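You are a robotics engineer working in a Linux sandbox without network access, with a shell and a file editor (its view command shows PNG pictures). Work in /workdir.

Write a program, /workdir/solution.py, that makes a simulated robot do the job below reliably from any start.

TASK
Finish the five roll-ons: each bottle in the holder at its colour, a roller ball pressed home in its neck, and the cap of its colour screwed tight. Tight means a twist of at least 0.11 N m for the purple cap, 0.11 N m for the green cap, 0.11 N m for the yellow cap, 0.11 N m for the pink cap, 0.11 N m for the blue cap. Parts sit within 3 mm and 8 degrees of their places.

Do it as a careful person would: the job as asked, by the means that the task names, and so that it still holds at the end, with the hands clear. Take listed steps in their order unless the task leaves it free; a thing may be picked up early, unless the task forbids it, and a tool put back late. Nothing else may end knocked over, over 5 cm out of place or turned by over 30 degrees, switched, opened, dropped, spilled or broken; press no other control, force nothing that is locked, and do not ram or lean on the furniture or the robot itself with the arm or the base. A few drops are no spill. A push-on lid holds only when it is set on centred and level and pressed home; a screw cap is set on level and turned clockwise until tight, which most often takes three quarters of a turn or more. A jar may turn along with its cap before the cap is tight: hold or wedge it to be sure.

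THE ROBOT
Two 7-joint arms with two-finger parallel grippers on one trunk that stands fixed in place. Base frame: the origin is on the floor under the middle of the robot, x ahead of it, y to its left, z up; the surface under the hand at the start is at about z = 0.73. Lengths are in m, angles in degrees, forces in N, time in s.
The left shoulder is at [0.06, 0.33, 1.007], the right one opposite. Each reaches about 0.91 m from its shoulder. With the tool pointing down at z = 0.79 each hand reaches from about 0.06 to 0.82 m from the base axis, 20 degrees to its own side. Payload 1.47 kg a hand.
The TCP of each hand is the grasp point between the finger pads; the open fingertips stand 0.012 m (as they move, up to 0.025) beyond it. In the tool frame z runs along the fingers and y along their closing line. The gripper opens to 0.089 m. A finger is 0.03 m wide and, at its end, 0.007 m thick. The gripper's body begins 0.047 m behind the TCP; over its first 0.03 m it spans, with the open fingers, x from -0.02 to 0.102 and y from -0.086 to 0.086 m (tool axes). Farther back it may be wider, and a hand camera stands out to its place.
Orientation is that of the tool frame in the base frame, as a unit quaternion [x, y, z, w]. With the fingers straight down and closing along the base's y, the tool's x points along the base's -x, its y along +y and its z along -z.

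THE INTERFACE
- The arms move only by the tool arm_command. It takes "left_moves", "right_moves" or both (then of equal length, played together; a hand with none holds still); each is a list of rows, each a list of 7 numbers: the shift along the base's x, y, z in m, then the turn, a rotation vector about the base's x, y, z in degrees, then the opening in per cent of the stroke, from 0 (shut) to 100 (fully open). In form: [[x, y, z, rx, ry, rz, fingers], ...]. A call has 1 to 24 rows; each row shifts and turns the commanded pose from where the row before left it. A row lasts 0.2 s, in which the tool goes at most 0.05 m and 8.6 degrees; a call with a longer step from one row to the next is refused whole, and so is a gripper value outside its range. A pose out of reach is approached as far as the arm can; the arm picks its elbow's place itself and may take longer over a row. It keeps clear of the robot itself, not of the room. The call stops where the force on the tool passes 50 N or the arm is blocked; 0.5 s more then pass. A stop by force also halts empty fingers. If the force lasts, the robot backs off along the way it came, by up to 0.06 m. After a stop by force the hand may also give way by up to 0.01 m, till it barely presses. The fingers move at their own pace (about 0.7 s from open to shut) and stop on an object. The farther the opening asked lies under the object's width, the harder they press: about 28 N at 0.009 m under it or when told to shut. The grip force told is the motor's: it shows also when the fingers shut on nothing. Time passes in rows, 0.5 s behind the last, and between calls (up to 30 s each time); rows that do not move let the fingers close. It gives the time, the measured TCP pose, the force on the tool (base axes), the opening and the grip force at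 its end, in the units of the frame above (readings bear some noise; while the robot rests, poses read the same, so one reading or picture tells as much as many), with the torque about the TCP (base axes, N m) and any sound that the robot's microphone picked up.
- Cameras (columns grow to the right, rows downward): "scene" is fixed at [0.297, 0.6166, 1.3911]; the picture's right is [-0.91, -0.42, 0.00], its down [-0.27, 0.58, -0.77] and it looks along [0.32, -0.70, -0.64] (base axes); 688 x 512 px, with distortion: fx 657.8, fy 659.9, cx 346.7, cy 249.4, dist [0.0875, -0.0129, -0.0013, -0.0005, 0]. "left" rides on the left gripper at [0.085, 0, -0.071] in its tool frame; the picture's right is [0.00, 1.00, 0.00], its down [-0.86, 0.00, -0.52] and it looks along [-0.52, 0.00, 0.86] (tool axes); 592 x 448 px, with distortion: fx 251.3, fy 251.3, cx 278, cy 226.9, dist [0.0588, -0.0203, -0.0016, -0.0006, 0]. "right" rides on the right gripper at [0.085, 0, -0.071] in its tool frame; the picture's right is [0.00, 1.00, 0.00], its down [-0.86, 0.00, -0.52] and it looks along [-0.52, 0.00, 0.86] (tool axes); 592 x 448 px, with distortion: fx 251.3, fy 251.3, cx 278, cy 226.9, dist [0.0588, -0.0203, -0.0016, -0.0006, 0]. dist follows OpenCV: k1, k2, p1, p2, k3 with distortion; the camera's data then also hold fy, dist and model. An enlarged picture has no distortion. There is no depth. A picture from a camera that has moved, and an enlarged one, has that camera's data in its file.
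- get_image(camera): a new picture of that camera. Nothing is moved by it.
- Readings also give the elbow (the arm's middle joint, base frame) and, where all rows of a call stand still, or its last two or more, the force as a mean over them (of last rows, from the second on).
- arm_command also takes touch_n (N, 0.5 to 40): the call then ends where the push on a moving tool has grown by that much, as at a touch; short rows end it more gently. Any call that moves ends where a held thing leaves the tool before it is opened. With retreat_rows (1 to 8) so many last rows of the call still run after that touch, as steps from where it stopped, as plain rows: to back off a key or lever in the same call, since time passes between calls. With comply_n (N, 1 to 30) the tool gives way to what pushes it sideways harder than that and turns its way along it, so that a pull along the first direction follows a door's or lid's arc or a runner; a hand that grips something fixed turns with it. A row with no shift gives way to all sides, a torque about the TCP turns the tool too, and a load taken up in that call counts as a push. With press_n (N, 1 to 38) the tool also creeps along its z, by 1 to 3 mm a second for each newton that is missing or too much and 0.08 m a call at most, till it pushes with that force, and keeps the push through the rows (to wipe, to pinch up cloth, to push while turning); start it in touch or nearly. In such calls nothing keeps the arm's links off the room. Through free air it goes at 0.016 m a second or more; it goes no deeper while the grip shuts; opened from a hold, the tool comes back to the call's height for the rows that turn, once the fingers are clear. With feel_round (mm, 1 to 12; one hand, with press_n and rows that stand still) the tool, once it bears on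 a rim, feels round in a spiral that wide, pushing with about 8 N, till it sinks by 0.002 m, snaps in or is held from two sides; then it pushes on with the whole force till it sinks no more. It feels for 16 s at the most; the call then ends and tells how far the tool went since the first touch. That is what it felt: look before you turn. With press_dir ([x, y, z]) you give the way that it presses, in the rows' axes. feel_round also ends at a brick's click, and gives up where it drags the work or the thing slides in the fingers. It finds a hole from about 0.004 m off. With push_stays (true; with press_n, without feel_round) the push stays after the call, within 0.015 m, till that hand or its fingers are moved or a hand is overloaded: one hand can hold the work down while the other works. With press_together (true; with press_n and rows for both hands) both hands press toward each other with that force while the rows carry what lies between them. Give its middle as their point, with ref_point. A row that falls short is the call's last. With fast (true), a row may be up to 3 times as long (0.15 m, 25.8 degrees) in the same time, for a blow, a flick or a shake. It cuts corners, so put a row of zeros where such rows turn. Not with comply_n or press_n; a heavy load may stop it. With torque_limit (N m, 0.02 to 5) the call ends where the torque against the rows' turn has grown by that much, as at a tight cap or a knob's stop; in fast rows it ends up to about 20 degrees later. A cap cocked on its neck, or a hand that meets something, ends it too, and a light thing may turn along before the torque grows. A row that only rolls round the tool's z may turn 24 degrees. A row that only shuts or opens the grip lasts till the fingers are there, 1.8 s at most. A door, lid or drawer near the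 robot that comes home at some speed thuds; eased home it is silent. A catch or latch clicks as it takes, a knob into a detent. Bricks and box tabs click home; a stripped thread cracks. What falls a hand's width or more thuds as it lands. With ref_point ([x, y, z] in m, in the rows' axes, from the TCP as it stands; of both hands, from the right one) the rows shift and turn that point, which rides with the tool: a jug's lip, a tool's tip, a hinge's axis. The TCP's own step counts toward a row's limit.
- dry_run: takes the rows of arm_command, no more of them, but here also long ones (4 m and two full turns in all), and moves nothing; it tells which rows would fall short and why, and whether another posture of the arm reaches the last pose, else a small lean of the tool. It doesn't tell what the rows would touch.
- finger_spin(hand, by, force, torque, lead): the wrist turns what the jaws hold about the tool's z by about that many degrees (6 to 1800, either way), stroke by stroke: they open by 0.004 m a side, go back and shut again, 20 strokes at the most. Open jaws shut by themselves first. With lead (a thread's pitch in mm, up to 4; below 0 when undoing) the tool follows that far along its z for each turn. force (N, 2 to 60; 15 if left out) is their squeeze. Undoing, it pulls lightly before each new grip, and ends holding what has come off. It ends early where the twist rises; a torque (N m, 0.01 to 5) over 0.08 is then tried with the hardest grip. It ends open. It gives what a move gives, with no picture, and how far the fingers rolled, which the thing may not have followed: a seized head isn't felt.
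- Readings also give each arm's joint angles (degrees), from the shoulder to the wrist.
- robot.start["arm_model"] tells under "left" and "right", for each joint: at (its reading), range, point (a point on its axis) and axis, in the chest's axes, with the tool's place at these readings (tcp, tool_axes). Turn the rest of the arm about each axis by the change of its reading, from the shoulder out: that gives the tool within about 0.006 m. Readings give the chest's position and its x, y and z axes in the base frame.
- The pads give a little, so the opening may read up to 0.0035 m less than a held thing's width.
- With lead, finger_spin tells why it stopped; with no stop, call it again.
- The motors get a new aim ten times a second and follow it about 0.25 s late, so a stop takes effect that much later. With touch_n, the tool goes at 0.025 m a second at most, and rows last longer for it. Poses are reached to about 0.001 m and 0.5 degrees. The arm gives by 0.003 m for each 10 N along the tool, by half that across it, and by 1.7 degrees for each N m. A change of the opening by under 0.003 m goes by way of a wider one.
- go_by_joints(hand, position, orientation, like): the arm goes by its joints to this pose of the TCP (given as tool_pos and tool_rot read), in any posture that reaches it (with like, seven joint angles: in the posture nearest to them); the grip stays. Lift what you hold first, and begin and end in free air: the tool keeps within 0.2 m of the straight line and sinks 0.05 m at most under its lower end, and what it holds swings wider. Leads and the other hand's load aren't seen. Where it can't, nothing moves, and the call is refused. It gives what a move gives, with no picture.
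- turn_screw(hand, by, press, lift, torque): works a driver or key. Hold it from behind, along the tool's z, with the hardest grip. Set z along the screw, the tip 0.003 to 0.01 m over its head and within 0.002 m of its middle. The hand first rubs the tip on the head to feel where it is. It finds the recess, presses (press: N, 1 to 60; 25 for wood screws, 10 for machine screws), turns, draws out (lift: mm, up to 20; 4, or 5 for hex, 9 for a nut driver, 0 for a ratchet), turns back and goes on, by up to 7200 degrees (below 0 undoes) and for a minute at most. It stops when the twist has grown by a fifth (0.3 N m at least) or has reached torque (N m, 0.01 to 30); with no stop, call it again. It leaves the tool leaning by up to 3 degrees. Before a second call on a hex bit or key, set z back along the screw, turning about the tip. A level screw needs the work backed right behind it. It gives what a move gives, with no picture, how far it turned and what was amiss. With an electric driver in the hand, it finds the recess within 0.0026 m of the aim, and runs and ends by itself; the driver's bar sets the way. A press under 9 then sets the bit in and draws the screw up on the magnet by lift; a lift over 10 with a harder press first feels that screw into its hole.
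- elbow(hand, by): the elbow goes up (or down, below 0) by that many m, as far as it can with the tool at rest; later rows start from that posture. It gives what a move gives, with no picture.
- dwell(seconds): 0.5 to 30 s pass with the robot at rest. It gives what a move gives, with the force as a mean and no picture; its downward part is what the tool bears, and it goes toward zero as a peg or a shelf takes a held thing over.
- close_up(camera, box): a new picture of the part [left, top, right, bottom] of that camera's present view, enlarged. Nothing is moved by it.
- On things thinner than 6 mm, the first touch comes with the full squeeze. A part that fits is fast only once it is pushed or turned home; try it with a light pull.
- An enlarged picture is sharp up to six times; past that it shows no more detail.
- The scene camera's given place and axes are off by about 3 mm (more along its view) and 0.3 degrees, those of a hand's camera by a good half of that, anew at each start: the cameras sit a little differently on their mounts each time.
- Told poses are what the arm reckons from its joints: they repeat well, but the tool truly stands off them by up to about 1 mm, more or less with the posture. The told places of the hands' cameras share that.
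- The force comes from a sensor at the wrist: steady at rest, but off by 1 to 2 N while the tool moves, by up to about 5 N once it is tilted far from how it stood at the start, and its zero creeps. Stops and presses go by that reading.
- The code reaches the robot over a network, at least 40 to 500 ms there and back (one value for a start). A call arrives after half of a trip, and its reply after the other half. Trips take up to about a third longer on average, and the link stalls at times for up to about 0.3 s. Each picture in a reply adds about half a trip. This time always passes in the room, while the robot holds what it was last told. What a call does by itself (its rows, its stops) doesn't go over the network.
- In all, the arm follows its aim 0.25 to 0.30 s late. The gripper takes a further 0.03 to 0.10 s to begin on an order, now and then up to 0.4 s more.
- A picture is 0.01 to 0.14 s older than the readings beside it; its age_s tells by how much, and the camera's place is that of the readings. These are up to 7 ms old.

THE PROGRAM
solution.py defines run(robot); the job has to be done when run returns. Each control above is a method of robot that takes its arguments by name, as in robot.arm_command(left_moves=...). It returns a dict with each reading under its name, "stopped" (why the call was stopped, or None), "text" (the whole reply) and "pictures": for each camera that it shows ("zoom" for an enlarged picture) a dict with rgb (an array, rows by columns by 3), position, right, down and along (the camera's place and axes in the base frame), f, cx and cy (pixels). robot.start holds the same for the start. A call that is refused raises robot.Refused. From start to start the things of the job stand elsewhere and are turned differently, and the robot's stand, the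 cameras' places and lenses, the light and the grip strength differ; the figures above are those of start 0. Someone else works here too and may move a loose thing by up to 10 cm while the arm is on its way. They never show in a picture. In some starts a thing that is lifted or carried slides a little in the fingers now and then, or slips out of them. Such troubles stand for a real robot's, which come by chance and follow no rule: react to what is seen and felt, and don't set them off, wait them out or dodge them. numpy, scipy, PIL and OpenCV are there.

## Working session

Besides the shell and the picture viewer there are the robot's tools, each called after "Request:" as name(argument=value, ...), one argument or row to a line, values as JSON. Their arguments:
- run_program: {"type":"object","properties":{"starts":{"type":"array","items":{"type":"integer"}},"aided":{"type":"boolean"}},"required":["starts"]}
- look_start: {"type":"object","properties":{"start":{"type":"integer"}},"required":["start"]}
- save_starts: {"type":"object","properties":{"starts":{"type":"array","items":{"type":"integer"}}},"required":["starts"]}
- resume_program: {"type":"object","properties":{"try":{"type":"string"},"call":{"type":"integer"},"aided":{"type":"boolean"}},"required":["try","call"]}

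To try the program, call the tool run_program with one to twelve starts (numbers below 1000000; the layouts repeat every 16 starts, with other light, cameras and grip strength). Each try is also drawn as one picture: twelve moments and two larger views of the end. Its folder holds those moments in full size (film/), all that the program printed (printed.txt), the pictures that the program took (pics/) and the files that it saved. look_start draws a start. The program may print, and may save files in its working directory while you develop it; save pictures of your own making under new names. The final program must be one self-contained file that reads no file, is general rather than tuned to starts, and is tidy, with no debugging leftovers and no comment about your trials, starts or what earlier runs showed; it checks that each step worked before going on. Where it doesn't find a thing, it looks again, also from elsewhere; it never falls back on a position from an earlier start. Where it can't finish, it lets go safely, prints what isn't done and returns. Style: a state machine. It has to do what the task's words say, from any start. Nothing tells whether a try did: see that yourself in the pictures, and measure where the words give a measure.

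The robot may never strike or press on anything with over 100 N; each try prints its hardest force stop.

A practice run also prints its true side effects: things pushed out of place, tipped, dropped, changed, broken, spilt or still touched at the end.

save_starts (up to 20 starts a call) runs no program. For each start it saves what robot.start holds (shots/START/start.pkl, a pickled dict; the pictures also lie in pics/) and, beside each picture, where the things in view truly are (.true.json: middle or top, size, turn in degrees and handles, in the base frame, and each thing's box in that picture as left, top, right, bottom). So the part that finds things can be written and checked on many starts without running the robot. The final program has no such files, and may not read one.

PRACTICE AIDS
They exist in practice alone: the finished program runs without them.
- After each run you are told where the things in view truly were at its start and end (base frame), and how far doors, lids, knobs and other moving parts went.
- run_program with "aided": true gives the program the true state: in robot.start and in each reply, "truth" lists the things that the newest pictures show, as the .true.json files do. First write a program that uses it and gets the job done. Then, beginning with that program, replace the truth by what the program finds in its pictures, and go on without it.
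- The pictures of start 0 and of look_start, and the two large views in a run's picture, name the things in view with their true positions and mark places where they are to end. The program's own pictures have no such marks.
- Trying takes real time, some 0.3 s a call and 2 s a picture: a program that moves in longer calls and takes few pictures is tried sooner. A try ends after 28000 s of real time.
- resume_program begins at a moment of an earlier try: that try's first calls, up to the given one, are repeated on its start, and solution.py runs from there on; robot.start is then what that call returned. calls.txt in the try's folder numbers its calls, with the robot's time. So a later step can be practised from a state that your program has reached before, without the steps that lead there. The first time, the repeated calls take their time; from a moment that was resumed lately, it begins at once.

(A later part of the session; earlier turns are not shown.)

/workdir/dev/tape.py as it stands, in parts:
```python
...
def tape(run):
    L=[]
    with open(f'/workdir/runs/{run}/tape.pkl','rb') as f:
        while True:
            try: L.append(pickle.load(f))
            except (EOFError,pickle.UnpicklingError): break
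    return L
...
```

Request:
run_program(
  starts=[8,9,10,11,12,13,14,15],
  aided=true,
)

```text
start 8: the program ran to its end; ended at 1386 s after 685 calls; force stops 0; side effects: none; picture: runs/014_start8/film.png
truly, at the start (base frame, m): bottle holder middle [0.579, 0.025, 0.746], turned -91.0 degrees; purple bottle middle [0.561, 0.361, 0.766], turned -30.0 degrees; green bottle middle [0.705, 0.231, 0.766], turned 84.0 degrees; yellow bottle middle [0.772, 0.283, 0.766], turned -3.0 degrees; pink bottle middle [0.561, 0.219, 0.766], turned 75.0 degrees; blue bottle middle [0.719, 0.177, 0.766], turned -83.0 degrees; roller ball middle [0.654, 0.231, 0.743], turned 109.0 degrees; purple cap middle [0.741, -0.279, 0.747], turned 93.0 degrees; roller ball middle [0.653, -0.092, 0.743], turned 29.0 degrees; green cap middle [0.649, -0.253, 0.747], turned 96.0 degrees; roller ball middle [0.682, 0.045, 0.743], turned -152.0 degrees; yellow cap middle [0.502, -0.199, 0.747], turned 25.0 degrees; roller ball middle [0.779, -0.047, 0.743], turned -38.0 degrees; pink cap middle [0.735, -0.19, 0.747], turned -32.0 degrees; roller ball middle [0.758, -0.111, 0.743], turned 31.0 degrees; blue cap middle [0.592, -0.269, 0.747], turned 137.0 degrees
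truly, at the end (base frame, m): bottle holder middle [0.579, 0.025, 0.746], turned -91.0 degrees; purple bottle middle [0.581, 0.142, 0.778], turned 0.0 degrees; green bottle middle [0.58, 0.083, 0.778], turned -180.0 degrees; yellow bottle middle [0.579, 0.026, 0.778], turned -89.0 degrees; pink bottle middle [0.578, -0.033, 0.778], turned 88.0 degrees; blue bottle middle [0.577, -0.091, 0.778], turned -90.0 degrees; purple cap middle [0.581, 0.142, 0.818], turned -176.0 degrees; green cap middle [0.58, 0.083, 0.818], turned 142.0 degrees; yellow cap middle [0.579, 0.026, 0.818], turned 41.0 degrees; pink cap middle [0.578, -0.033, 0.818], turned -33.0 degrees; roller ball middle [0.758, -0.111, 0.743], turned 31.0 degrees; blue cap middle [0.592, -0.269, 0.747], turned 137.0 degrees; blue peg middle [0.39, -0.678, 0.754], turned 90.0 degrees; thumb nut middle [0.55, 0.475, 0.737], turned 90.0 degrees; thumb nut middle [0.55, 0.417, 0.737], turned 90.0 degrees; peg strip middle [0.48, -0.678, 0.74], turned -90.0 degrees
grasp: the left arm was stopped on its way: stopped in row 8 (left hand): the held thing left the tool; the commanded pose is now the measured one
choose: no bottle for the green roll-on is to be seen
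grasp: the right arm was stopped on its way: stopped in row 7 (right hand): the held thing left the tool; the commanded pose is now the measured one
choose: there is no way to take the roller ball
choose: there is no way to take the roller ball
approach: the roller ball is not where it was
approach: the roller ball is not where it was
choose: there is no way to take the roller ball
choose: there is no way to take the roller ball
Not done: the blue roll-on (no ball, no cap).
4 of 5 roll-ons are finished.

start 9: the program ran to its end; ended at 918 s after 436 calls; force stops 0; side effects: none; picture: runs/014_start9/film.png
truly, at the start (base frame, m): bottle holder middle [0.472, 0.004, 0.746], turned -57.0 degrees; purple bottle middle [0.543, 0.357, 0.766], turned -124.0 degrees; green bottle middle [0.573, 0.205, 0.766], turned 129.0 degrees; yellow bottle middle [0.676, 0.146, 0.766], turned -25.0 degrees; pink bottle middle [0.476, 0.197, 0.766], turned -176.0 degrees; blue bottle middle [0.561, 0.277, 0.766], turned 87.0 degrees; roller ball middle [0.616, 0.126, 0.743], turned -42.0 degrees; purple cap middle [0.594, -0.352, 0.747], turned -11.0 degrees; roller ball middle [0.665, -0.003, 0.75], turned 88.0 degrees; green cap middle [0.607, -0.223, 0.747], turned 22.0 degrees; roller ball middle [0.719, -0.012, 0.743], turned -121.0 degrees; yellow cap middle [0.532, -0.214, 0.747], turned -44.0 degrees; roller ball middle [0.722, -0.067, 0.743], turned 7.0 degrees; pink cap middle [0.658, -0.232, 0.747], turned -88.0 degrees; roller ball middle [0.713, -0.123, 0.743], turned 7.0 degrees; blue cap middle [0.657, -0.316, 0.747], turned 131.0 degrees
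truly, at the end (base frame, m): bottle holder middle [0.472, 0.004, 0.746], turned -57.0 degrees; purple bottle middle [0.408, 0.101, 0.778], turned -146.0 degrees; green bottle middle [0.439, 0.053, 0.778], turned 123.0 degrees; yellow bottle middle [0.472, 0.004, 0.778], turned -58.0 degrees; pink bottle middle [0.503, -0.044, 0.778], turned 122.0 degrees; blue bottle middle [0.535, -0.093, 0.778], turned 34.0 degrees; roller ball middle [0.535, -0.093, 0.818], turned -72.0 degrees; purple cap middle [0.408, 0.101, 0.818], turned 49.0 degrees; roller ball middle [0.408, 0.101, 0.818], turned 88.0 degrees; green cap middle [0.439, 0.053, 0.818], turned 52.0 degrees; roller ball middle [0.503, -0.044, 0.818], turned -151.0 degrees; yellow cap middle [0.472, 0.004, 0.818], turned -30.0 degrees; pink cap middle [0.503, -0.044, 0.818], turned -74.0 degrees; blue cap middle [0.535, -0.093, 0.818], turned 163.0 degrees; thumb nut middle [0.5, 0.475, 0.737], turned 90.0 degrees; thumb nut middle [0.5, 0.417, 0.737], turned 90.0 degrees
5 of 5 roll-ons are finished.

start 10: the program ran to its end; ended at 990 s after 471 calls; force stops 0; side effects: none; picture: runs/014_start10/film.png
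truly, at the start (base frame, m): bottle holder middle [0.459, -0.019, 0.746], turned -4.0 degrees; purple bottle middle [0.648, 0.199, 0.766], turned -119.0 degrees; green bottle middle [0.691, 0.148, 0.766], turned 96.0 degrees; yellow bottle middle [0.818, 0.206, 0.766], turned 39.0 degrees; pink bottle middle [0.452, 0.118, 0.766], turned 65.0 degrees; blue bottle middle [0.521, 0.17, 0.766], turned 45.0 degrees; roller ball middle [0.669, 0.109, 0.738], turned 173.0 degrees; purple cap middle [0.553, -0.197, 0.747], turned 93.0 degrees; roller ball middle [0.741, 0.057, 0.743], turned -77.0 degrees; green cap middle [0.482, -0.139, 0.747], turned -100.0 degrees; roller ball middle [0.677, -0.063, 0.75], turned 91.0 degrees; yellow cap middle [0.392, -0.254, 0.747], turned 150.0 degrees; roller ball middle [0.538, -0.117, 0.743], turned -108.0 degrees; pink cap middle [0.668, -0.267, 0.747], turned 105.0 degrees; roller ball middle [0.568, -0.304, 0.743], turned 164.0 degrees; blue cap middle [0.538, -0.244, 0.747], turned -176.0 degrees
truly, at the end (base frame, m): bottle holder middle [0.46, -0.019, 0.746], turned -4.0 degrees; purple bottle middle [0.344, -0.01, 0.778], turned 175.0 degrees; green bottle middle [0.402, -0.014, 0.778], turned 85.0 degrees; yellow bottle middle [0.459, -0.019, 0.778], turned 84.0 degrees; pink bottle middle [0.517, -0.023, 0.778], turned -5.0 degrees; blue bottle middle [0.575, -0.028, 0.778], turned -6.0 degrees; roller ball middle [0.517, -0.023, 0.818], turned 125.0 degrees; purple cap middle [0.344, -0.01, 0.818], turned 92.0 degrees; green cap middle [0.402, -0.014, 0.818], turned -85.0 degrees; yellow cap middle [0.459, -0.019, 0.819], turned -178.0 degrees; pink cap middle [0.517, -0.023, 0.818], turned 134.0 degrees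; blue cap middle [0.575, -0.028, 0.819], turned -160.0 degrees; thumb nut middle [0.5, 0.425, 0.737], turned 90.0 degrees; thumb nut middle [0.5, 0.367, 0.737], turned 90.0 degrees; thumb nut middle [0.556, 0.425, 0.737], turned 90.0 degrees; blue peg middle [0.34, -0.728, 0.754], turned 90.0 degrees
5 of 5 roll-ons are finished.

start 11: the program ran to its end; ended at 1003 s after 491 calls; force stops 0; side effects: none; picture: runs/014_start11/film.png
truly, at the start (base frame, m): bottle holder middle [0.445, 0.124, 0.746], turned 89.0 degrees; purple bottle middle [0.56, 0.342, 0.766], turned 165.0 degrees; green bottle middle [0.686, 0.347, 0.766], turned 97.0 degrees; yellow bottle middle [0.592, 0.492, 0.766], turned 40.0 degrees; pink bottle middle [0.37, 0.373, 0.766], turned -120.0 degrees; blue bottle middle [0.501, 0.43, 0.766], turned -63.0 degrees; roller ball middle [0.664, 0.297, 0.743], turned -34.0 degrees; purple cap middle [0.52, -0.096, 0.747], turned 51.0 degrees; roller ball middle [0.566, 0.195, 0.75], turned 100.0 degrees; green cap middle [0.68, 0.004, 0.747], turned 93.0 degrees; roller ball middle [0.574, 0.154, 0.75], turned 100.0 degrees; yellow cap middle [0.602, -0.022, 0.747], turned -173.0 degrees; roller ball middle [0.582, 0.113, 0.75], turned 100.0 degrees; pink cap middle [0.616, -0.071, 0.747], turned -34.0 degrees; roller ball middle [0.593, 0.006, 0.738], turned -129.0 degrees; blue cap middle [0.375, -0.096, 0.747], turned 108.0 degrees
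truly, at the end (base frame, m): bottle holder middle [0.445, 0.124, 0.746], turned 89.0 degrees; green bottle middle [0.444, 0.066, 0.778], turned 87.0 degrees; yellow bottle middle [0.445, 0.124, 0.778], turned -92.0 degrees; pink bottle middle [0.446, 0.182, 0.778], turned 176.0 degrees; blue bottle middle [0.447, 0.24, 0.778], turned -92.0 degrees; green cap middle [0.444, 0.066, 0.818], turned 77.0 degrees; yellow cap middle [0.445, 0.124, 0.819], turned 157.0 degrees; pink cap middle [0.446, 0.182, 0.818], turned -7.0 degrees; blue cap middle [0.447, 0.24, 0.819], turned 140.0 degrees; blue peg middle [0.34, -0.528, 0.754], turned 90.0 degrees; peg strip middle [0.43, -0.528, 0.74], turned -90.0 degrees; thumb nut middle [0.5, 0.567, 0.737], turned 90.0 degrees; thumb nut middle [0.5, 0.625, 0.737], turned 90.0 degrees; thumb nut middle [0.556, 0.567, 0.737], turned 90.0 degrees; thumb nut middle [0.556, 0.625, 0.737], turned 90.0 degrees; mallet head middle [0.625, 0.56, 0.741], turned 90.0 degrees
approach: the roller ball is not where it was
5 of 5 roll-ons are finished.

start 12: the program ran to its end; ended at 972 s after 465 calls; force stops 0; side effects: none; picture: runs/014_start12/film.png
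truly, at the start (base frame, m): bottle holder middle [0.568, -0.007, 0.746], turned -90.0 degrees; purple bottle middle [0.489, 0.356, 0.766], turned -11.0 degrees; green bottle middle [0.62, 0.262, 0.766], turned -37.0 degrees; yellow bottle middle [0.641, 0.328, 0.766], turned 15.0 degrees; pink bottle middle [0.472, 0.295, 0.766], turned -18.0 degrees; blue bottle middle [0.54, 0.262, 0.766], turned 39.0 degrees; roller ball middle [0.715, 0.177, 0.743], turned -2.0 degrees; purple cap middle [0.543, -0.369, 0.747], turned -47.0 degrees; roller ball middle [0.67, 0.032, 0.75], turned 90.0 degrees; green cap middle [0.605, -0.199, 0.747], turned -107.0 degrees; roller ball middle [0.726, 0.054, 0.743], turned 21.0 degrees; yellow cap middle [0.415, -0.206, 0.747], turned 7.0 degrees; roller ball middle [0.728, -0.123, 0.743], turned 0.0 degrees; pink cap middle [0.702, -0.252, 0.747], turned 112.0 degrees; roller ball middle [0.744, -0.074, 0.743], turned -115.0 degrees; blue cap middle [0.609, -0.254, 0.747], turned 53.0 degrees
truly, at the end (base frame, m): bottle holder middle [0.568, -0.007, 0.746], turned -90.0 degrees; purple bottle middle [0.568, 0.109, 0.778], turned -92.0 degrees; green bottle middle [0.568, 0.051, 0.778], turned -91.0 degrees; yellow bottle middle [0.568, -0.007, 0.778], turned 2.0 degrees; pink bottle middle [0.569, -0.066, 0.778], turned -88.0 degrees; blue bottle middle [0.569, -0.123, 0.778], turned 92.0 degrees; roller ball middle [0.568, 0.051, 0.818], turned -1.0 degrees; purple cap middle [0.568, 0.109, 0.819], turned 0.0 degrees; green cap middle [0.568, 0.051, 0.818], turned -154.0 degrees; roller ball middle [0.569, -0.123, 0.818], turned 10.0 degrees; yellow cap middle [0.568, -0.007, 0.818], turned 40.0 degrees; roller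 ball middle [0.569, -0.066, 0.818], turned 17.0 degrees; pink cap middle [0.569, -0.066, 0.818], turned 143.0 degrees; roller ball middle [0.568, 0.109, 0.818], turned -103.0 degrees; blue cap middle [0.569, -0.123, 0.818], turned 41.0 degrees; thumb nut middle [0.5, 0.475, 0.737], turned 90.0 degrees
grasp: the fingers did not shut on the roller ball
5 of 5 roll-ons are finished.

start 13: the program ran to its end; ended at 997 s after 444 calls; force stops 0; side effects: none; picture: runs/014_start13/film.png
truly, at the start (base frame, m): bottle holder middle [0.534, 0.083, 0.746], turned -99.0 degrees; purple bottle middle [0.466, 0.393, 0.766], turned 145.0 degrees; green bottle middle [0.693, 0.289, 0.766], turned -91.0 degrees; yellow bottle middle [0.555, 0.405, 0.766], turned 32.0 degrees; pink bottle middle [0.417, 0.239, 0.766], turned -8.0 degrees; blue bottle middle [0.527, 0.299, 0.766], turned -93.0 degrees; roller ball middle [0.751, 0.171, 0.743], turned -78.0 degrees; purple cap middle [0.635, -0.24, 0.747], turned -129.0 degrees; roller ball middle [0.736, 0.136, 0.743], turned 0.0 degrees; green cap middle [0.589, -0.12, 0.747], turned 74.0 degrees; roller ball middle [0.724, 0.09, 0.743], turned 48.0 degrees; yellow cap middle [0.484, -0.117, 0.747], turned 102.0 degrees; roller ball middle [0.688, -0.048, 0.743], turned -82.0 degrees; pink cap middle [0.732, -0.136, 0.747], turned -154.0 degrees; roller ball middle [0.629, -0.075, 0.743], turned 166.0 degrees; blue cap middle [0.678, -0.114, 0.747], turned -149.0 degrees
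truly, at the end (base frame, m): bottle holder middle [0.534, 0.083, 0.746], turned -99.0 degrees; purple bottle middle [0.552, 0.198, 0.778], turned -10.0 degrees; green bottle middle [0.543, 0.141, 0.778], turned -99.0 degrees; yellow bottle middle [0.535, 0.083, 0.778], turned -100.0 degrees; pink bottle middle [0.525, 0.026, 0.778], turned -8.0 degrees; blue bottle middle [0.517, -0.031, 0.778], turned 171.0 degrees; purple cap middle [0.552, 0.198, 0.819], turned -97.0 degrees; green cap middle [0.543, 0.141, 0.818], turned 88.0 degrees; yellow cap middle [0.535, 0.083, 0.818], turned 116.0 degrees; pink cap middle [0.525, 0.026, 0.818], turned -120.0 degrees; blue cap middle [0.517, -0.031, 0.818], turned -135.0 degrees; blue peg middle [0.34, -0.578, 0.754], turned 90.0 degrees; peg strip middle [0.43, -0.578, 0.74], turned -90.0 degrees; thumb nut middle [0.5, 0.517, 0.737], turned 90.0 degrees; mallet head middle [0.625, 0.51, 0.741], turned 90.0 degrees; mallet stick middle [0.645, 0.585, 0.809], turned 90.0 degrees
5 of 5 roll-ons are finished.

start 14: the program ran to its end; ended at 1354 s after 610 calls; force stops 0; side effects: none; picture: runs/014_start14/film.png
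truly, at the start (base frame, m): bottle holder middle [0.543, 0.029, 0.746], turned 108.0 degrees; purple bottle middle [0.565, 0.349, 0.766], turned 53.0 degrees; green bottle middle [0.606, 0.291, 0.766], turned 18.0 degrees; yellow bottle middle [0.695, 0.27, 0.766], turned 92.0 degrees; pink bottle middle [0.472, 0.305, 0.766], turned 133.0 degrees; blue bottle middle [0.493, 0.223, 0.766], turned -161.0 degrees; roller ball middle [0.67, 0.124, 0.75], turned 90.0 degrees; purple cap middle [0.724, -0.275, 0.747], turned -38.0 degrees; roller ball middle [0.67, 0.082, 0.75], turned 90.0 degrees; green cap middle [0.656, -0.183, 0.747], turned 109.0 degrees; roller ball middle [0.749, 0.079, 0.743], turned -142.0 degrees; yellow cap middle [0.424, -0.177, 0.747], turned 123.0 degrees; roller ball middle [0.71, 0.043, 0.743], turned -163.0 degrees; pink cap middle [0.736, -0.129, 0.747], turned -58.0 degrees; roller ball middle [0.741, -0.024, 0.743], turned 144.0 degrees; blue cap middle [0.578, -0.241, 0.747], turned 150.0 degrees
truly, at the end (base frame, m): bottle holder middle [0.543, 0.029, 0.746], turned 108.0 degrees; purple bottle middle [0.578, -0.081, 0.778], turned 16.0 degrees; green bottle middle [0.561, -0.026, 0.778], turned -71.0 degrees; yellow bottle middle [0.543, 0.029, 0.778], turned 17.0 degrees; pink bottle middle [0.525, 0.085, 0.778], turned 106.0 degrees; blue bottle middle [0.509, 0.14, 0.778], turned -162.0 degrees; roller ball middle [0.543, 0.029, 0.818], turned 74.0 degrees; purple cap middle [0.578, -0.081, 0.818], turned 4.0 degrees; roller ball middle [0.561, -0.026, 0.818], turned 75.0 degrees; green cap middle [0.561, -0.026, 0.818], turned 125.0 degrees; roller ball middle [0.525, 0.085, 0.818], turned -143.0 degrees; yellow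 cap middle [0.543, 0.029, 0.818], turned 137.0 degrees; roller ball middle [0.71, 0.043, 0.743], turned -163.0 degrees; pink cap middle [0.525, 0.085, 0.819], turned 1.0 degrees; roller ball middle [0.578, -0.081, 0.818], turned -172.0 degrees; blue cap middle [0.578, -0.241, 0.747], turned 150.0 degrees
approach: the roller ball is not where it was
approach: the roller ball is not where it was
choose: there is no way to take the roller ball
choose: there is no way to take the roller ball
approach: the roller ball is not where it was
choose: there is no way to take the roller ball
choose: no ball for the blue roll-on is to be seen
choose: there is no way to take the roller ball
choose: there is no way to take the roller ball
choose: there is no way to take the roller ball
Not done: the blue roll-on (no ball, no cap).
4 of 5 roll-ons are finished.

start 15: the program ran to its end; ended at 1012 s after 468 calls; force stops 0; side effects: none; picture: runs/014_start15/film.png
truly, at the start (base frame, m): bottle holder middle [0.61, -0.034, 0.746], turned -88.0 degrees; purple bottle middle [0.732, 0.198, 0.766], turned 27.0 degrees; green bottle middle [0.782, 0.285, 0.766], turned -12.0 degrees; yellow bottle middle [0.616, 0.253, 0.766], turned 148.0 degrees; pink bottle middle [0.437, 0.139, 0.766], turned 142.0 degrees; blue bottle middle [0.62, 0.167, 0.766], turned -128.0 degrees; roller ball middle [0.745, 0.142, 0.743], turned -59.0 degrees; purple cap middle [0.669, -0.312, 0.747], turned -97.0 degrees; roller ball middle [0.762, 0.086, 0.743], turned -76.0 degrees; green cap middle [0.705, -0.206, 0.747], turned -89.0 degrees; roller ball middle [0.787, 0.037, 0.743], turned -96.0 degrees; yellow cap middle [0.49, -0.146, 0.747], turned 111.0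 degrees; roller ball middle [0.706, -0.067, 0.75], turned 91.0 degrees; pink cap middle [0.78, -0.157, 0.747], turned -90.0 degrees; roller ball middle [0.707, -0.109, 0.75], turned 91.0 degrees; blue cap middle [0.484, -0.316, 0.747], turned -70.0 degrees
truly, at the end (base frame, m): bottle holder middle [0.61, -0.034, 0.746], turned -88.0 degrees; purple bottle middle [0.607, 0.082, 0.778], turned 1.0 degrees; green bottle middle [0.608, 0.024, 0.778], turned -89.0 degrees; yellow bottle middle [0.61, -0.034, 0.778], turned 90.0 degrees; pink bottle middle [0.612, -0.092, 0.778], turned 91.0 degrees; blue bottle middle [0.613, -0.15, 0.778], turned -179.0 degrees; roller ball middle [0.607, 0.082, 0.818], turned -74.0 degrees; green cap middle [0.608, 0.024, 0.818], turned -75.0 degrees; roller ball middle [0.612, -0.092, 0.818], turned -111.0 degrees; yellow cap middle [0.61, -0.034, 0.818], turned 133.0 degrees; pink cap middle [0.612, -0.092, 0.818], turned -61.0 degrees; blue cap middle [0.613, -0.15, 0.818], turned -56.0 degrees; blue peg middle [0.39, -0.678, 0.754], turned 90.0 degrees; thumb nut middle [0.55, 0.475, 0.737], turned 90.0 degrees; thumb nut middle [0.55, 0.417, 0.737], turned 90.0 degrees; peg strip middle [0.48, -0.678, 0.74], turned -90.0 degrees
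grasp: the fingers did not shut on the yellow cap
5 of 5 roll-ons are finished.
```

```bash
cd /workdir; grep -v "cap \[\|elbow\|arm_command [56] \|arm_command 20\|holder\|seated\|count\|held \w* \w* \[\|let go\|CHECK\|SEAT\|ALIGN\|CARRY\|SCREW\|finger_spin\|RECOVER" runs/014_start8/dev.txt | grep -v "     \w* bottle \[" | cut -c1-175 | head -120
```

```text
[   0    0.0] SURVEY None right
[   9   17.3]     camera left True [ 0.4  0.  -0.9]
[  23   37.0]     camera right True [ 0.7  1.6 -0.5]
[  31   47.9]      roller ball [ 0.7582 -0.1097  0.743 ] yaw 0 tilt 0.0 score 0.87 | err [0.2 1.3 0. ] true yaw 31 tilt 0
[  31   47.9]      roller ball [ 0.7785 -0.046   0.743 ] yaw 0 tilt 0.0 score 0.86 | err [-0.5  1.   0. ] true yaw -38 tilt 0
[  31   47.9]      roller ball [ 0.6526 -0.091   0.743 ] yaw 0 tilt 0.0 score 0.84 | err [-0.4  1.   0. ] true yaw 29 tilt 0
[  31   47.9]      roller ball [0.6815 0.0456 0.743 ] yaw 0 tilt 0.0 score 0.81 | err [-0.5  0.6  0. ] true yaw -152 tilt 0
[  31   47.9]      roller ball [0.6525 0.2318 0.743 ] yaw 0 tilt 0.0 score 0.80 | err [-1.5  0.8  0. ] true yaw 109 tilt 0
[  31   47.9] PLAN pink bottle left cost 0.1 grip [0.561  0.2198 0.7918] 348/0 open 0.045 -> pink [ 0.578  -0.0319  0.8038] -1/0
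[  31   47.9] APPROACH pink right
[  36   65.4]     refit pink bottle [0.5609 0.2193 0.766 ] yaw 75 tilt 0.0 score 0.75 | err [-0.1  0.3  0. ] true yaw 75 tilt 0
[  36   65.4] GRASP pink left
[  57   98.1] PLAN purple bottle left cost 0.1 grip [0.56   0.3611 0.7918] 328/0 open 0.045 -> purple [0.5794 0.1422 0.8036] -1/0
[  57   98.1] APPROACH purple left
[  61  104.7]     refit purple bottle [0.5603 0.3614 0.766 ] yaw 60 tilt 0.0 score 0.76 | err [-0.7  0.4  0. ] true yaw -30 tilt 0
[  61  104.7] GRASP purple left
[  82  136.7] PLAN blue bottle left cost 0.7 grip [0.719  0.1784 0.7918] 278/0 open 0.045 -> blue [ 0.5773 -0.0899  0.8035] -91/0
[  82  136.7] APPROACH blue left
[  86  142.8]     refit blue bottle [0.7187 0.1771 0.766 ] yaw 7 tilt 0.0 score 0.67 | err [-0.3  0.1  0. ] true yaw -83 tilt 0
[  86  142.8] GRASP blue left
[ 107  176.3] PLAN green bottle left cost 0.4 grip [0.7047 0.2316 0.7918] -1/0 open 0.045 -> green [0.5806 0.0837 0.8039] -91/0
[ 107  176.3] APPROACH green left
[ 111  182.2]     refit green bottle [0.7046 0.2313 0.766 ] yaw -6 tilt 0.0 score 0.75 | err [-0.4  0.3  0. ] true yaw 84 tilt 0
[ 111  182.2] GRASP green left
[ 115  192.2]     arm_command  stopped in row 8 (left hand): the held thing left the tool; the commanded pose is now the  [] [0.7049, 0.2313, 0.9073] [0.5, -0.2, 0.8] 0.0
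[ 115  192.2]   !! Trouble the left arm was stopped on its way: stopped in row 8 (left hand): the held thing left the tool; the commanded pose is now the measured one
[ 116  193.5] SURVEY green left
[ 134  220.6]      roller ball [ 0.7583 -0.1098  0.743 ] yaw 0 tilt 0.0 score 0.89 | err [0.3 1.2 0. ] true yaw 31 tilt 0
[ 134  220.6]      roller ball [ 0.6525 -0.0908  0.743 ] yaw 0 tilt 0.0 score 0.89 | err [-0.5  1.2  0. ] true yaw 29 tilt 0
[ 134  220.6]      roller ball [ 0.7784 -0.0458  0.743 ] yaw 0 tilt 0.0 score 0.85 | err [-0.6  1.2  0. ] true yaw -38 tilt 0
[ 134  220.6]      roller ball [0.65   0.2277 0.743 ] yaw 0 tilt 0.0 score 0.76 | err [-2.   1.7  0. ] true yaw 101 tilt 0
[ 134  220.6]      roller ball [0.6816 0.0461 0.743 ] yaw 0 tilt 0.0 score 0.76 | err [-0.4  1.1  0. ] true yaw -152 tilt 0
[ 138  230.8] PLAN yellow bottle left cost 0.8 grip [0.767  0.2842 0.792 ] 350/8 open 0.045 -> yellow [0.5788 0.0287 0.8041] -91/8
[ 138  230.8] APPROACH yellow right
[ 144  243.2]     refit yellow bottle [0.7716 0.2833 0.766 ] yaw 87 tilt 0.0 score 0.70 | err [-0.4  0.3  0. ] true yaw -3 tilt 0
[ 144  243.2] GRASP yellow left
[ 165  277.4]   !! Trouble no bottle for the green roll-on is to be seen
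[ 165  277.4] SURVEY green left
[ 185  309.5]      roller ball [ 0.7783 -0.0459  0.743 ] yaw 0 tilt 0.0 score 0.89 | err [-0.7  1.1  0. ] true yaw -38 tilt 0
[ 185  309.5]      roller ball [ 0.6524 -0.091   0.743 ] yaw 0 tilt 0.0 score 0.88 | err [-0.6  1.   0. ] true yaw 29 tilt 0
[ 185  309.5]      roller ball [ 0.758 -0.11   0.743] yaw 0 tilt 0.0 score 0.87 | err [-0.  1.  0.] true yaw 31 tilt 0
[ 185  309.5]      roller ball [0.6515 0.2274 0.743 ] yaw 0 tilt 0.0 score 0.83 | err [-0.5  1.4  0. ] true yaw 101 tilt 0
[ 185  309.5]      roller ball [0.6816 0.0462 0.743 ] yaw 0 tilt 0.0 score 0.74 | err [-0.4  1.2  0. ] true yaw -152 tilt 0
[ 189  318.9] PLAN green bottle left cost 25.0 grip [0.6425 0.2637 0.7625] -36/0 open 0.045 -> None [0.3525 0.223  0.7625] -60/0
[ 189  318.9] APPROACH green right
[ 194  329.6]     refit green bottle [0.6549 0.2551 0.7447] yaw -33 tilt 90.0 score 0.44 | err [12.9 -7.9 -0.3] true yaw 57 tilt 90
[ 194  329.6] GRASP green left
[ 199  344.1] SET_DOWN green left
[ 205  355.9]     arm_command 3 stopped in row 12 (left hand): the force on the tool changed by as much as was asked; the  [] [0.352, 0.2226, 0.7632] [0.7, 0.1, 0.1] 0.03
[ 207  359.6] PLAN green bottle right cost 16.1 grip [0.3689 0.1935 0.7585] 120/50 open 0.045 -> None [ 0.3738 -0.32    0.7848] 0/-40
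[ 207  359.6] APPROACH green left
[ 213  369.9]     refit green bottle [0.3609 0.2045 0.766 ] yaw 30 tilt 0.0 score 0.51 | err [  8.9 -18.5  21. ] true yaw 30 tilt 90
[ 213  369.9] PLAN green bottle left cost 0.5 grip [0.3609 0.2045 0.7918] 300/0 open 0.045 -> green [0.5796 0.0832 0.8039] -91/0
[ 213  369.9] APPROACH green right
[ 219  381.0]     refit green bottle [0.3595 0.2101 0.7447] yaw -59 tilt 90.0 score 0.47 | err [  7.5 -12.9  -0.3] true yaw 30 tilt 90
[ 219  381.0] PLAN green bottle right cost 16.1 grip [0.3691 0.1939 0.7585] 121/50 open 0.045 -> None [ 0.3738 -0.32    0.7848] 0/-40
[ 219  381.0] APPROACH green left
[ 225  392.2]     refit green bottle [0.3593 0.2099 0.7447] yaw -60 tilt 90.0 score 0.45 | err [  7.3 -13.1  -0.3] true yaw 30 tilt 90
[ 225  392.2] GRASP green right
[ 231  409.8] SET_DOWN green right
[ 238  422.0] PLAN green bottle right cost 0.2 grip [ 0.3609 -0.3203  0.7918] 0/0 open 0.045 -> green [0.5796 0.0832 0.8039] 89/0
[ 238  422.0] APPROACH green right
[ 244  427.8]     refit green bottle [ 0.3556 -0.32    0.766 ] yaw 0 tilt 0.0 score 0.64 | err [-5.4  0.   0. ] true yaw -90 tilt 180
[ 244  427.8] GRASP green right
[ 248  437.6]     arm_command  stopped in row 7 (right hand): the held thing left the tool; the commanded pose is now the [] [0.3557, -0.3208, 0.8883] [-0.1, -0.4, 0.7] 0.0
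[ 248  437.6]   !! Trouble the right arm was stopped on its way: stopped in row 7 (right hand): the held thing left the tool; the commanded pose is now the measured one
[ 249  439.1] SURVEY green right
[ 275  475.0]      roller ball [ 0.7579 -0.1099  0.743 ] yaw 0 tilt 0.0 score 0.89 | err [-0.1  1.1  0. ] true yaw 31 tilt 0
[ 275  475.0]      roller ball [ 0.7783 -0.046   0.743 ] yaw 0 tilt 0.0 score 0.86 | err [-0.7  1.   0. ] true yaw -38 tilt 0
[ 275  475.0]      roller ball [0.6496 0.2272 0.743 ] yaw 0 tilt 0.0 score 0.84 | err [-2.4  1.2  0. ] true yaw 101 tilt 0
[ 275  475.0]      roller ball [0.6815 0.0456 0.743 ] yaw 0 tilt 0.0 score 0.80 | err [-0.5  0.6  0. ] true yaw -152 tilt 0
[ 275  475.0]      roller ball [ 0.6526 -0.0912  0.743 ] yaw 0 tilt 0.0 score 0.71 | err [-0.4  0.8  0. ] true yaw 29 tilt 0
[ 279  483.5] PLAN green bottle right cost 20.2 grip [ 0.3819 -0.3153  0.7625] 21/0 open 0.045 -> None [ 0.3668 -0.1382  0.7625] 15/0
[ 279  483.5] APPROACH green left
[ 284  492.3]     refit green bottle [ 0.3748 -0.3186  0.7447] yaw -159 tilt 90.0 score 0.66 | err [-0.2 -0.6 -0.3] true yaw -69 tilt 90
[ 284  492.3] GRASP green right
[ 289  506.1] SET_DOWN green right
[ 295  518.4]     arm_command 3 stopped in row 15 (right hand): the force on the tool changed by as much as was asked; the [] [0.3671, -0.1377, 0.7632] [0.0, -0.4, -0.2] 0.03
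[ 297  522.1] PLAN green bottle left cost 16.2 grip [ 0.3423 -0.1442  0.7585] 15/50 open 0.045 -> None [0.3719 0.1331 0.7848] 330/-40
[ 297  522.1] APPROACH green right
[ 302  532.1]     refit green bottle [ 0.3603 -0.1388  0.7447] yaw -165 tilt 90.0 score 0.68 | err [-0.7  0.2 -0.3] true yaw -75 tilt 90
[ 302  532.1] GRASP green left
[ 307  547.6] SET_DOWN green left
[ 313  559.9]     arm_command 3 stopped in row 15 (left hand): the force on the tool changed by as much as was asked; the  [] [0.373, 0.133, 0.787] [0.8, -0.1, 0.7] 0.03
[ 315  563.4] PLAN green bottle left cost 0.4 grip [0.3616 0.1397 0.7918] -30/0 open 0.045 -> green [0.579  0.0842 0.8032] -90/0
[ 315  563.4] APPROACH green left
[ 319  567.0]     refit green bottle [0.3588 0.1407 0.766 ] yaw 60 tilt 0.0 score 0.69 | err [-0.2  0.7  0. ] true yaw -120 tilt 0
[ 319  567.0] GRASP green left
[ 340  601.1] PLAN roller ball left cost 0.0 grip [0.6496 0.2272 0.7669] 345/0 open 0.03 -> yellow [0.5785 0.026  0.8414] 330/0
[ 340  601.1] APPROACH yellow left
[ 344  607.4]     refit roller ball [0.6508 0.2266 0.743 ] yaw 0 tilt 0.0 score 0.82 | err [-1.2  0.6  0. ] true yaw 101 tilt 0
[ 344  607.4] GRASP yellow left
[ 361  636.6] PLAN roller ball right cost 0.0 grip [ 0.6526 -0.0912  0.7669] 15/0 open 0.03 -> pink [ 0.578  -0.032   0.8415] 30/0
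[ 361  636.6] APPROACH pink left
[ 366  648.5]     refit roller ball [ 0.6527 -0.092   0.743 ] yaw 0 tilt 0.0 score 0.93 | err [-0.3  0.   0. ] true yaw 29 tilt 0
[ 366  648.5] GRASP pink right
[ 383  677.0] PLAN roller ball right cost 1.2 grip [ 0.7684 -0.0486  0.7661] 15/24 open 0.03 -> purple [0.5735 0.1339 0.8412] 45/24
[ 383  677.0] APPROACH purple right
[ 387  682.6]     refit roller ball [ 0.7787 -0.0467  0.743 ] yaw 0 tilt 0.0 score 0.94 | err [-0.3  0.3  0. ] true yaw -38 tilt 0
[ 387  682.6] GRASP purple right
[ 405  719.8] PLAN roller ball left cost 3.1 grip [0.6745 0.0456 0.7668] 0/16 open 0.03 -> green [0.5734 0.0871 0.8412] 330/16
[ 405  719.8] APPROACH green left
[ 409  724.7]     refit roller ball [0.6812 0.0458 0.743 ] yaw 0 tilt 0.0 score 0.83 | err [-0.8  0.8  0. ] true yaw -152 tilt 0
[ 409  724.7] GRASP green left
[ 426  753.9]   !! Trouble there is no way to take the roller ball
[ 426  753.9] SURVEY blue left
[ 446  784.8]      roller ball [ 0.758 -0.11   0.743] yaw 0 tilt 0.0 score 0.67 | err [0. 1. 0.] true yaw 31 tilt 0
[ 446  784.8]   !! Trouble there is no way to take the roller ball
[ 446  784.8] SURVEY blue right
[ 464  815.7]      roller ball [0.6718 0.4188 0.7384] yaw -175 tilt 97.0 score 0.54 | err [ 90.8 277.8 -79.6] true yaw -8 tilt 2
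[ 464  815.7] PLAN roller ball left cost 23.7 grip [0.6528 0.4172 0.7591] 5/12 open 0.03 -> None [ 0.3415 -0.1449  0.7591] 15/12
[ 464  815.7] APPROACH blue left
[ 468  824.5]     refit roller ball [0.6737 0.4124 0.7384] yaw -49 tilt 97.0 score 0.31 | err [ 92.7 271.4 -79.6] true yaw -8 tilt 2
[ 468  824.5]   !! Trouble the roller ball is not where it was
[ 468  824.5] SURVEY blue left
[ 487  853.4]      roller ball [0.7357 0.4176 0.7384] yaw 19 tilt 97.0 score 0.51 | err [154.7 276.6 -79.6] true yaw -8 tilt 2
[ 487  853.4] PLAN roller ball left cost 26.8 grip [0.7307 0.4159 0.7591] 19/12 open 0.03 -> None [ 0.365  -0.1386  0.7591] -165/12
[ 487  853.4] APPROACH blue right
[ 493  867.7]     refit roller ball [0.7315 0.4104 0.7384] yaw 171 tilt 97.0 score 0.32 | err [150.5 269.4 -79.6] true yaw -8 tilt 2
[ 493  867.7]   !! Trouble the roller ball is not where it was
```

View /workdir/runs/014_start8/film.png

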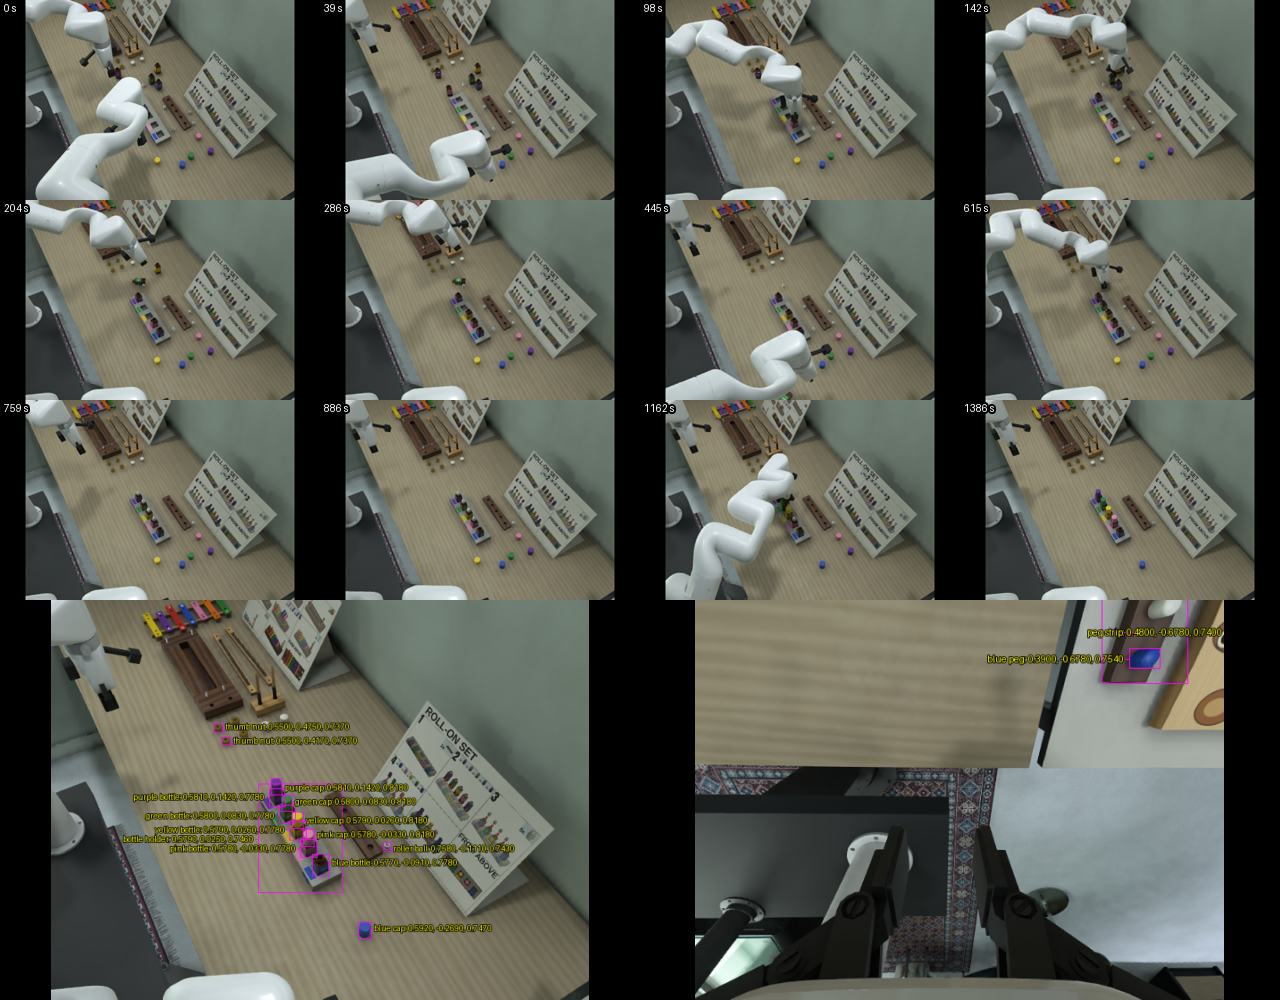

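```bash
cd /workdir && cat tmp/b1.py tmp/p1.py; python3 - <<'E'
import sys; sys.path.insert(0,'/workdir/dev')
from tape import *
for run in ('014_start8','014_start14'):
    L=tape(run); seen={}
    for n,k,o in L:
        for t in o.get('truth') or []:
            if t['name'].split()[-1] not in('bottle','cap','ball','nut'): seen[t['name']]=t
    for t in seen.values(): print(run,t['name'],t['centre'],t['size'],t['yaw'])
E
grep "roller ball\|!!" runs/014_start14/dev.txt | grep -v "held\|seated" | cut -c1-170
```

```text
import sys,time; sys.path.insert(0,'/workdir/dev')
from cases import *
def surveys(r):
    S=[int(l[1:5]) for l in r.log if ' SURVEY ' in l]; out=[]
    for s in S:
        I=[]
        for i in range(s+1,len(r.L)):
            n,k,o=r.L[i]
            if n=='get_image' and r.arm(i).width<0.01: I.append(i)
            if len(I)==8: out.append(I); break
    return out
if __name__=='__main__':
  for run in sys.argv[1:]:
    r=Rec(run); y0=float(re.search(r'holder .*? yaw (\S+)',' '.join(r.log[:6]))[1])
    for n,I in enumerate(surveys(r)[::2]):
        sc,_=true_scene(r,I[-1],y0); H=sc.holder; T=list(sc.loose); V=[r.view(i) for i in I]
        sc.holder=H.at(H.p+(0.05,0.06,0)) if n else None; t0=time.time()
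        sc.survey(V)
        print(run,I[0],list(sc.filled.values()),((sc.holder.p-H.p)*1e3).round(1),round(sc.holder.yaw-y0,1),round(sc.holder.score,2),len(sc.loose),15-sum(sc.filled.values()),'minscore',round(min(p.score for p in sc.loose),2),round(time.time()-t0,1))
import sys,time,json,glob; sys.path.insert(0,'/workdir/dev')
from data import *
def truth(s):
    T={}
    for f in glob.glob(f'shots/{s}/pics/*.true.json'):
        for t in json.load(open(f))['things']: T[(t['name'],tuple(t['centre']))]=t
    return list(T.values())
def scene(s):
    sc=Scene()
    for t in truth(s):
        n=t['name'].split(); c=t['centre']
        if n[1]=='holder': sc.holder=standing('holder',list(COLOURS),c,TABLE,t['yaw'])
        elif t['tilt']>20: sc.loose.append(resting(n[1],None,c,TABLE,t['yaw'],97))
        else:
            sunk=BALL_STEM*(n[1]=='ball' and c[2]>0.747)
            sc.loose.append(standing(n[1],None if n[1]=='ball' else n[0],c,TABLE+(0.007 if sunk else 0),t['yaw'],sunk))
    if s in (0,1,4,6,10,11):
        V=load(f'008_start{s}'); S=[v for v in V if v.tag=='survey']; sc.rack=find_rack(S)
        sc.strangers=strangers(S,sc.fixtures+sc.loose)
    return sc
for s in (map(int,sys.argv[1:]) if __name__=="__main__" else ()):
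    sc=scene(s); out=[]; t0=time.time(); hand='left'
    for k in range(22):
        level=min(sc.filled.values())
        if level==3: break
        colours=[c for c in COLOURS if sc.filled[c]==level]
        parts=[p for p in sc.loose if p.kind==KINDS[level]]
        plans=sc.plans(parts,colours)
        if not plans:
            nb=[o for o in sc.loose if any(gap(o.middle,p.middle)<0.07 for p in parts)]
            plans=[pl for p in nb if p.upright for pl in sc.relay_plans(p)]
        if not plans: out.append('STUCK '+str([(str(p),p.middle.round(2)) for p in parts])); break
        pl=min(plans,key=lambda p:p.cost+0.5*(p.hand!=hand)); hand=pl.hand
        out.append(f"{pl.part.kind[:3]}{pl.hand[0].upper()}{pl.cost:.1f}/t{pl.grip.tilt:.0f}"+('' if pl.opening>WIDTH[pl.part.kind]+.01 else 'n')+('' if pl.colour else f'>{pl.release.p[:2].round(2)}y{pl.release.yaw:.0f}t{pl.release.tilt:.0f}'))
        sc.loose.remove(pl.part)
        if pl.colour: sc.filled[pl.colour]+=1
        else:
            h=pl.grip.take(pl.part); h.sunk=0; p=pl.release.hold(h); sc.loose.append(resting(p.kind,p.colour,p.middle,TABLE,p.yaw,LYING_PITCH[p.kind] if p.lying else 0))
    class A: hand='left'; pose=Pose(np.zeros(3),0,0)
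    ov=[(lambda o:round(strain(*o),1))(sc.over(c,A)) for c in COLOURS]
    print(s,f'{time.time()-t0:.0f}s',' '.join(out),[float(x) for x in ov],flush=True)
014_start8 bottle holder [0.579, 0.025, 0.746] [0.304, 0.08, 0.032] -91.0
014_start8 roller strip [0.72, -0.01, 0.738] [0.22, 0.044, 0.016] -90.0
014_start14 bottle holder [0.543, 0.029, 0.746] [0.304, 0.08, 0.032] 108.0
014_start14 roller strip [0.67, 0.04, 0.738] [0.22, 0.044, 0.016] -90.0
014_start14 blue peg [0.34, -0.628, 0.754] [0.018, 0.018, 0.036] 90.0
[  28   50.6]      roller ball [0.7489 0.0798 0.743 ] yaw 0 tilt 0.0 score 0.89 | err [-0.1  0.8  0. ] true yaw -142 tilt 0
[  28   50.6]      roller ball [0.7088 0.0438 0.743 ] yaw 0 tilt 0.0 score 0.81 | err [-1.2  0.8  0. ] true yaw -163 tilt 0
[  28   50.6]      roller ball [ 0.7402 -0.0234  0.743 ] yaw 0 tilt 0.0 score 0.80 | err [-0.8  0.6  0. ] true yaw 144 tilt 0
[  28   50.6]      roller ball [0.6696 0.1265 0.75  ] yaw 0 tilt 0.0 score 0.70 | err [-0.4  2.5 -0. ] true yaw 90 tilt 0
[  28   50.6]      roller ball [0.6706 0.0856 0.75  ] yaw 0 tilt 0.0 score 0.66 | err [ 0.6  3.6 -0. ] true yaw 90 tilt 0
[ 157  293.0] PLAN roller ball left cost 0.2 grip [0.6706 0.0856 0.7739] 285/0 open 0.03 -> yellow [0.544  0.0296 0.8422] 330/0
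[ 161  300.2]     refit roller ball [0.6646 0.083  0.7544] yaw 6 tilt 97.0 score 0.19 | err [-5.4  1.   4.4] true yaw 90 tilt 0
[ 161  300.2]   !! Trouble the roller ball is not where it was
[ 180  334.6]      roller ball [ 0.7404 -0.0226  0.743 ] yaw 0 tilt 0.0 score 0.88 | err [-0.6  1.4  0. ] true yaw 144 tilt 0
[ 180  334.6]      roller ball [0.7491 0.0801 0.743 ] yaw 0 tilt 0.0 score 0.87 | err [0.1 1.1 0. ] true yaw -142 tilt 0
[ 180  334.6]      roller ball [0.7092 0.0439 0.743 ] yaw 0 tilt 0.0 score 0.84 | err [-0.8  0.9  0. ] true yaw -163 tilt 0
[ 180  334.6]      roller ball [0.67   0.1266 0.75  ] yaw 0 tilt 0.0 score 0.58 | err [ 0.   2.6 -0. ] true yaw 90 tilt 0
[ 180  334.6]      roller ball [0.6255 0.4682 0.743 ] yaw 0 tilt 0.0 score 0.54 | err [-44.5 344.2  -7. ] true yaw 90 tilt 0
[ 180  334.6] PLAN roller ball left cost 0.0 grip [0.67   0.1266 0.7739] 345/0 open 0.03 -> yellow [0.543  0.0305 0.8419] 330/0
[ 186  351.7]     refit roller ball [0.6699 0.1246 0.75  ] yaw 0 tilt 0.0 score 0.74 | err [-0.1  0.6 -0. ] true yaw 90 tilt 0
[ 207  387.8] PLAN roller ball left cost 0.4 grip [0.6221 0.4673 0.7671] 15/8 open 0.03 -> pink [0.523  0.0869 0.8423] 330/8
[ 211  396.0]     refit roller ball [0.621  0.4633 0.743 ] yaw 0 tilt 0.0 score 0.38 | err [-49.  381.3  -7. ] true yaw 90 tilt 0
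[ 211  396.0]   !! Trouble the roller ball is not where it was
[ 230  431.1]      roller ball [0.7494 0.08   0.743 ] yaw 0 tilt 0.0 score 0.89 | err [0.4 1.  0. ] true yaw -142 tilt 0
[ 230  431.1]      roller ball [ 0.7406 -0.0233  0.743 ] yaw 0 tilt 0.0 score 0.88 | err [-0.4  0.7  0. ] true yaw 144 tilt 0
[ 230  431.1]      roller ball [0.7096 0.044  0.743 ] yaw 0 tilt 0.0 score 0.84 | err [-0.4  1.   0. ] true yaw -163 tilt 0
[ 230  431.1]      roller ball [0.7914 0.6112 0.7384] yaw 113 tilt 97.0 score 0.66 | err [ 42.4 532.2  -4.6] true yaw -142 tilt 0
[ 230  431.1] PLAN roller ball left cost 0.8 grip [0.7434 0.0835 0.7668] 330/16 open 0.03 -> pink [0.5197 0.0887 0.8418] 330/16
[ 236  449.5]     refit roller ball [0.7494 0.0791 0.743 ] yaw 0 tilt 0.0 score 0.83 | err [0.4 0.1 0. ] true yaw -142 tilt 0
[ 253  482.6] PLAN roller ball left cost 2.3 grip [ 0.7342 -0.0121  0.7651] 300/31 open 0.03 -> purple [ 0.5663 -0.0777  0.8403] 345/31
[ 257  489.3]     refit roller ball [ 0.7412 -0.0233  0.743 ] yaw 0 tilt 0.0 score 0.85 | err [0.2 0.7 0. ] true yaw 144 tilt 0
[ 276  525.7] PLAN roller ball left cost 4.2 grip [0.7061 0.044  0.7671] 0/8 open 0.03 -> green [ 0.5582 -0.0239  0.8425] 330/8
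[ 280  531.9]     refit roller ball [0.7094 0.0431 0.743 ] yaw 0 tilt 0.0 score 0.87 | err [-0.6  0.1  0. ] true yaw -163 tilt 0
[ 280  531.9]   !! Trouble there is no way to take the roller ball
[ 305  575.3]      roller ball [0.7092 0.0435 0.743 ] yaw 0 tilt 0.0 score 0.65 | err [-0.8  0.5  0. ] true yaw -163 tilt 0
[ 305  575.3]      roller ball [0.7899 0.6239 0.743 ] yaw 0 tilt 0.0 score 0.56 | err [119.9 541.9  -7. ] true yaw 90 tilt 0
[ 305  575.3]   !! Trouble there is no way to take the roller ball
[ 323  610.8]      roller ball [0.684  0.4666 0.743 ] yaw 0 tilt 0.0 score 0.53 | err [ 14.  384.6  -7. ] true yaw 90 tilt 0
[ 323  610.8]      roller ball [0.6704 0.0853 0.75  ] yaw 0 tilt 0.0 score 0.49 | err [ 0.4  3.3 -0. ] true yaw 90 tilt 0
[ 323  610.8] PLAN roller ball left cost 0.0 grip [0.6704 0.0853 0.7739] 345/0 open 0.03 -> green [ 0.5604 -0.025   0.8419] 330/0
[ 327  620.1]     refit roller ball [0.6699 0.0825 0.75  ] yaw 0 tilt 0.0 score 0.77 | err [-0.1  0.5 -0. ] true yaw 90 tilt 0
[ 348  656.5] PLAN roller ball left cost 0.4 grip [0.6806 0.4657 0.7671] 15/8 open 0.03 -> blue [0.5062 0.1425 0.8425] 330/8
[ 352  664.2]     refit roller ball [0.6806 0.4592 0.7384] yaw 98 tilt 97.0 score 0.40 | err [155.6 374.2 -79.6] true yaw -141 tilt 1
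[ 352  664.2]   !! Trouble the roller ball is not where it was
[ 370  697.9]      roller ball [0.6232 0.4688 0.7384] yaw 41 tilt 97.0 score 0.48 | err [ 98.2 383.8 -79.6] true yaw -141 tilt 1
[ 370  697.9]   !! Trouble there is no way to take the roller ball
[ 388  733.6]   !! Trouble no ball for the blue roll-on is to be seen
[ 409  773.0]      roller ball [0.7094 0.044  0.743 ] yaw 0 tilt 0.0 score 0.82 | err [-0.6  1.   0. ] true yaw -163 tilt 0
[ 413  781.7] PLAN roller ball left cost 5.2 grip [0.7059 0.044  0.7671] 0/8 open 0.023 -> blue [0.5056 0.1412 0.8416] 330/8
[ 419  796.5]     refit roller ball [0.7094 0.0429 0.743 ] yaw 0 tilt 0.0 score 0.86 | err [-0.6 -0.1  0. ] true yaw -163 tilt 0
[ 419  796.5]   !! Trouble there is no way to take the roller ball
[ 439  833.7]      roller ball [0.6239 0.4684 0.7384] yaw 42 tilt 97.0 score 0.68 | err [ 98.9 383.4 -79.6] true yaw -141 tilt 1
[ 439  833.7]   !! Trouble there is no way to take the roller ball
[ 457  869.9]      roller ball [0.7094 0.0436 0.743 ] yaw 0 tilt 0.0 score 0.64 | err [-0.6  0.6  0. ] true yaw -163 tilt 0
[ 457  869.9]   !! Trouble there is no way to take the roller ball
[ 477  908.3]      roller ball [0.6834 0.4665 0.743 ] yaw 0 tilt 0.0 score 0.52 | err [158.4 381.5 -75. ] true yaw -141 tilt 1
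```

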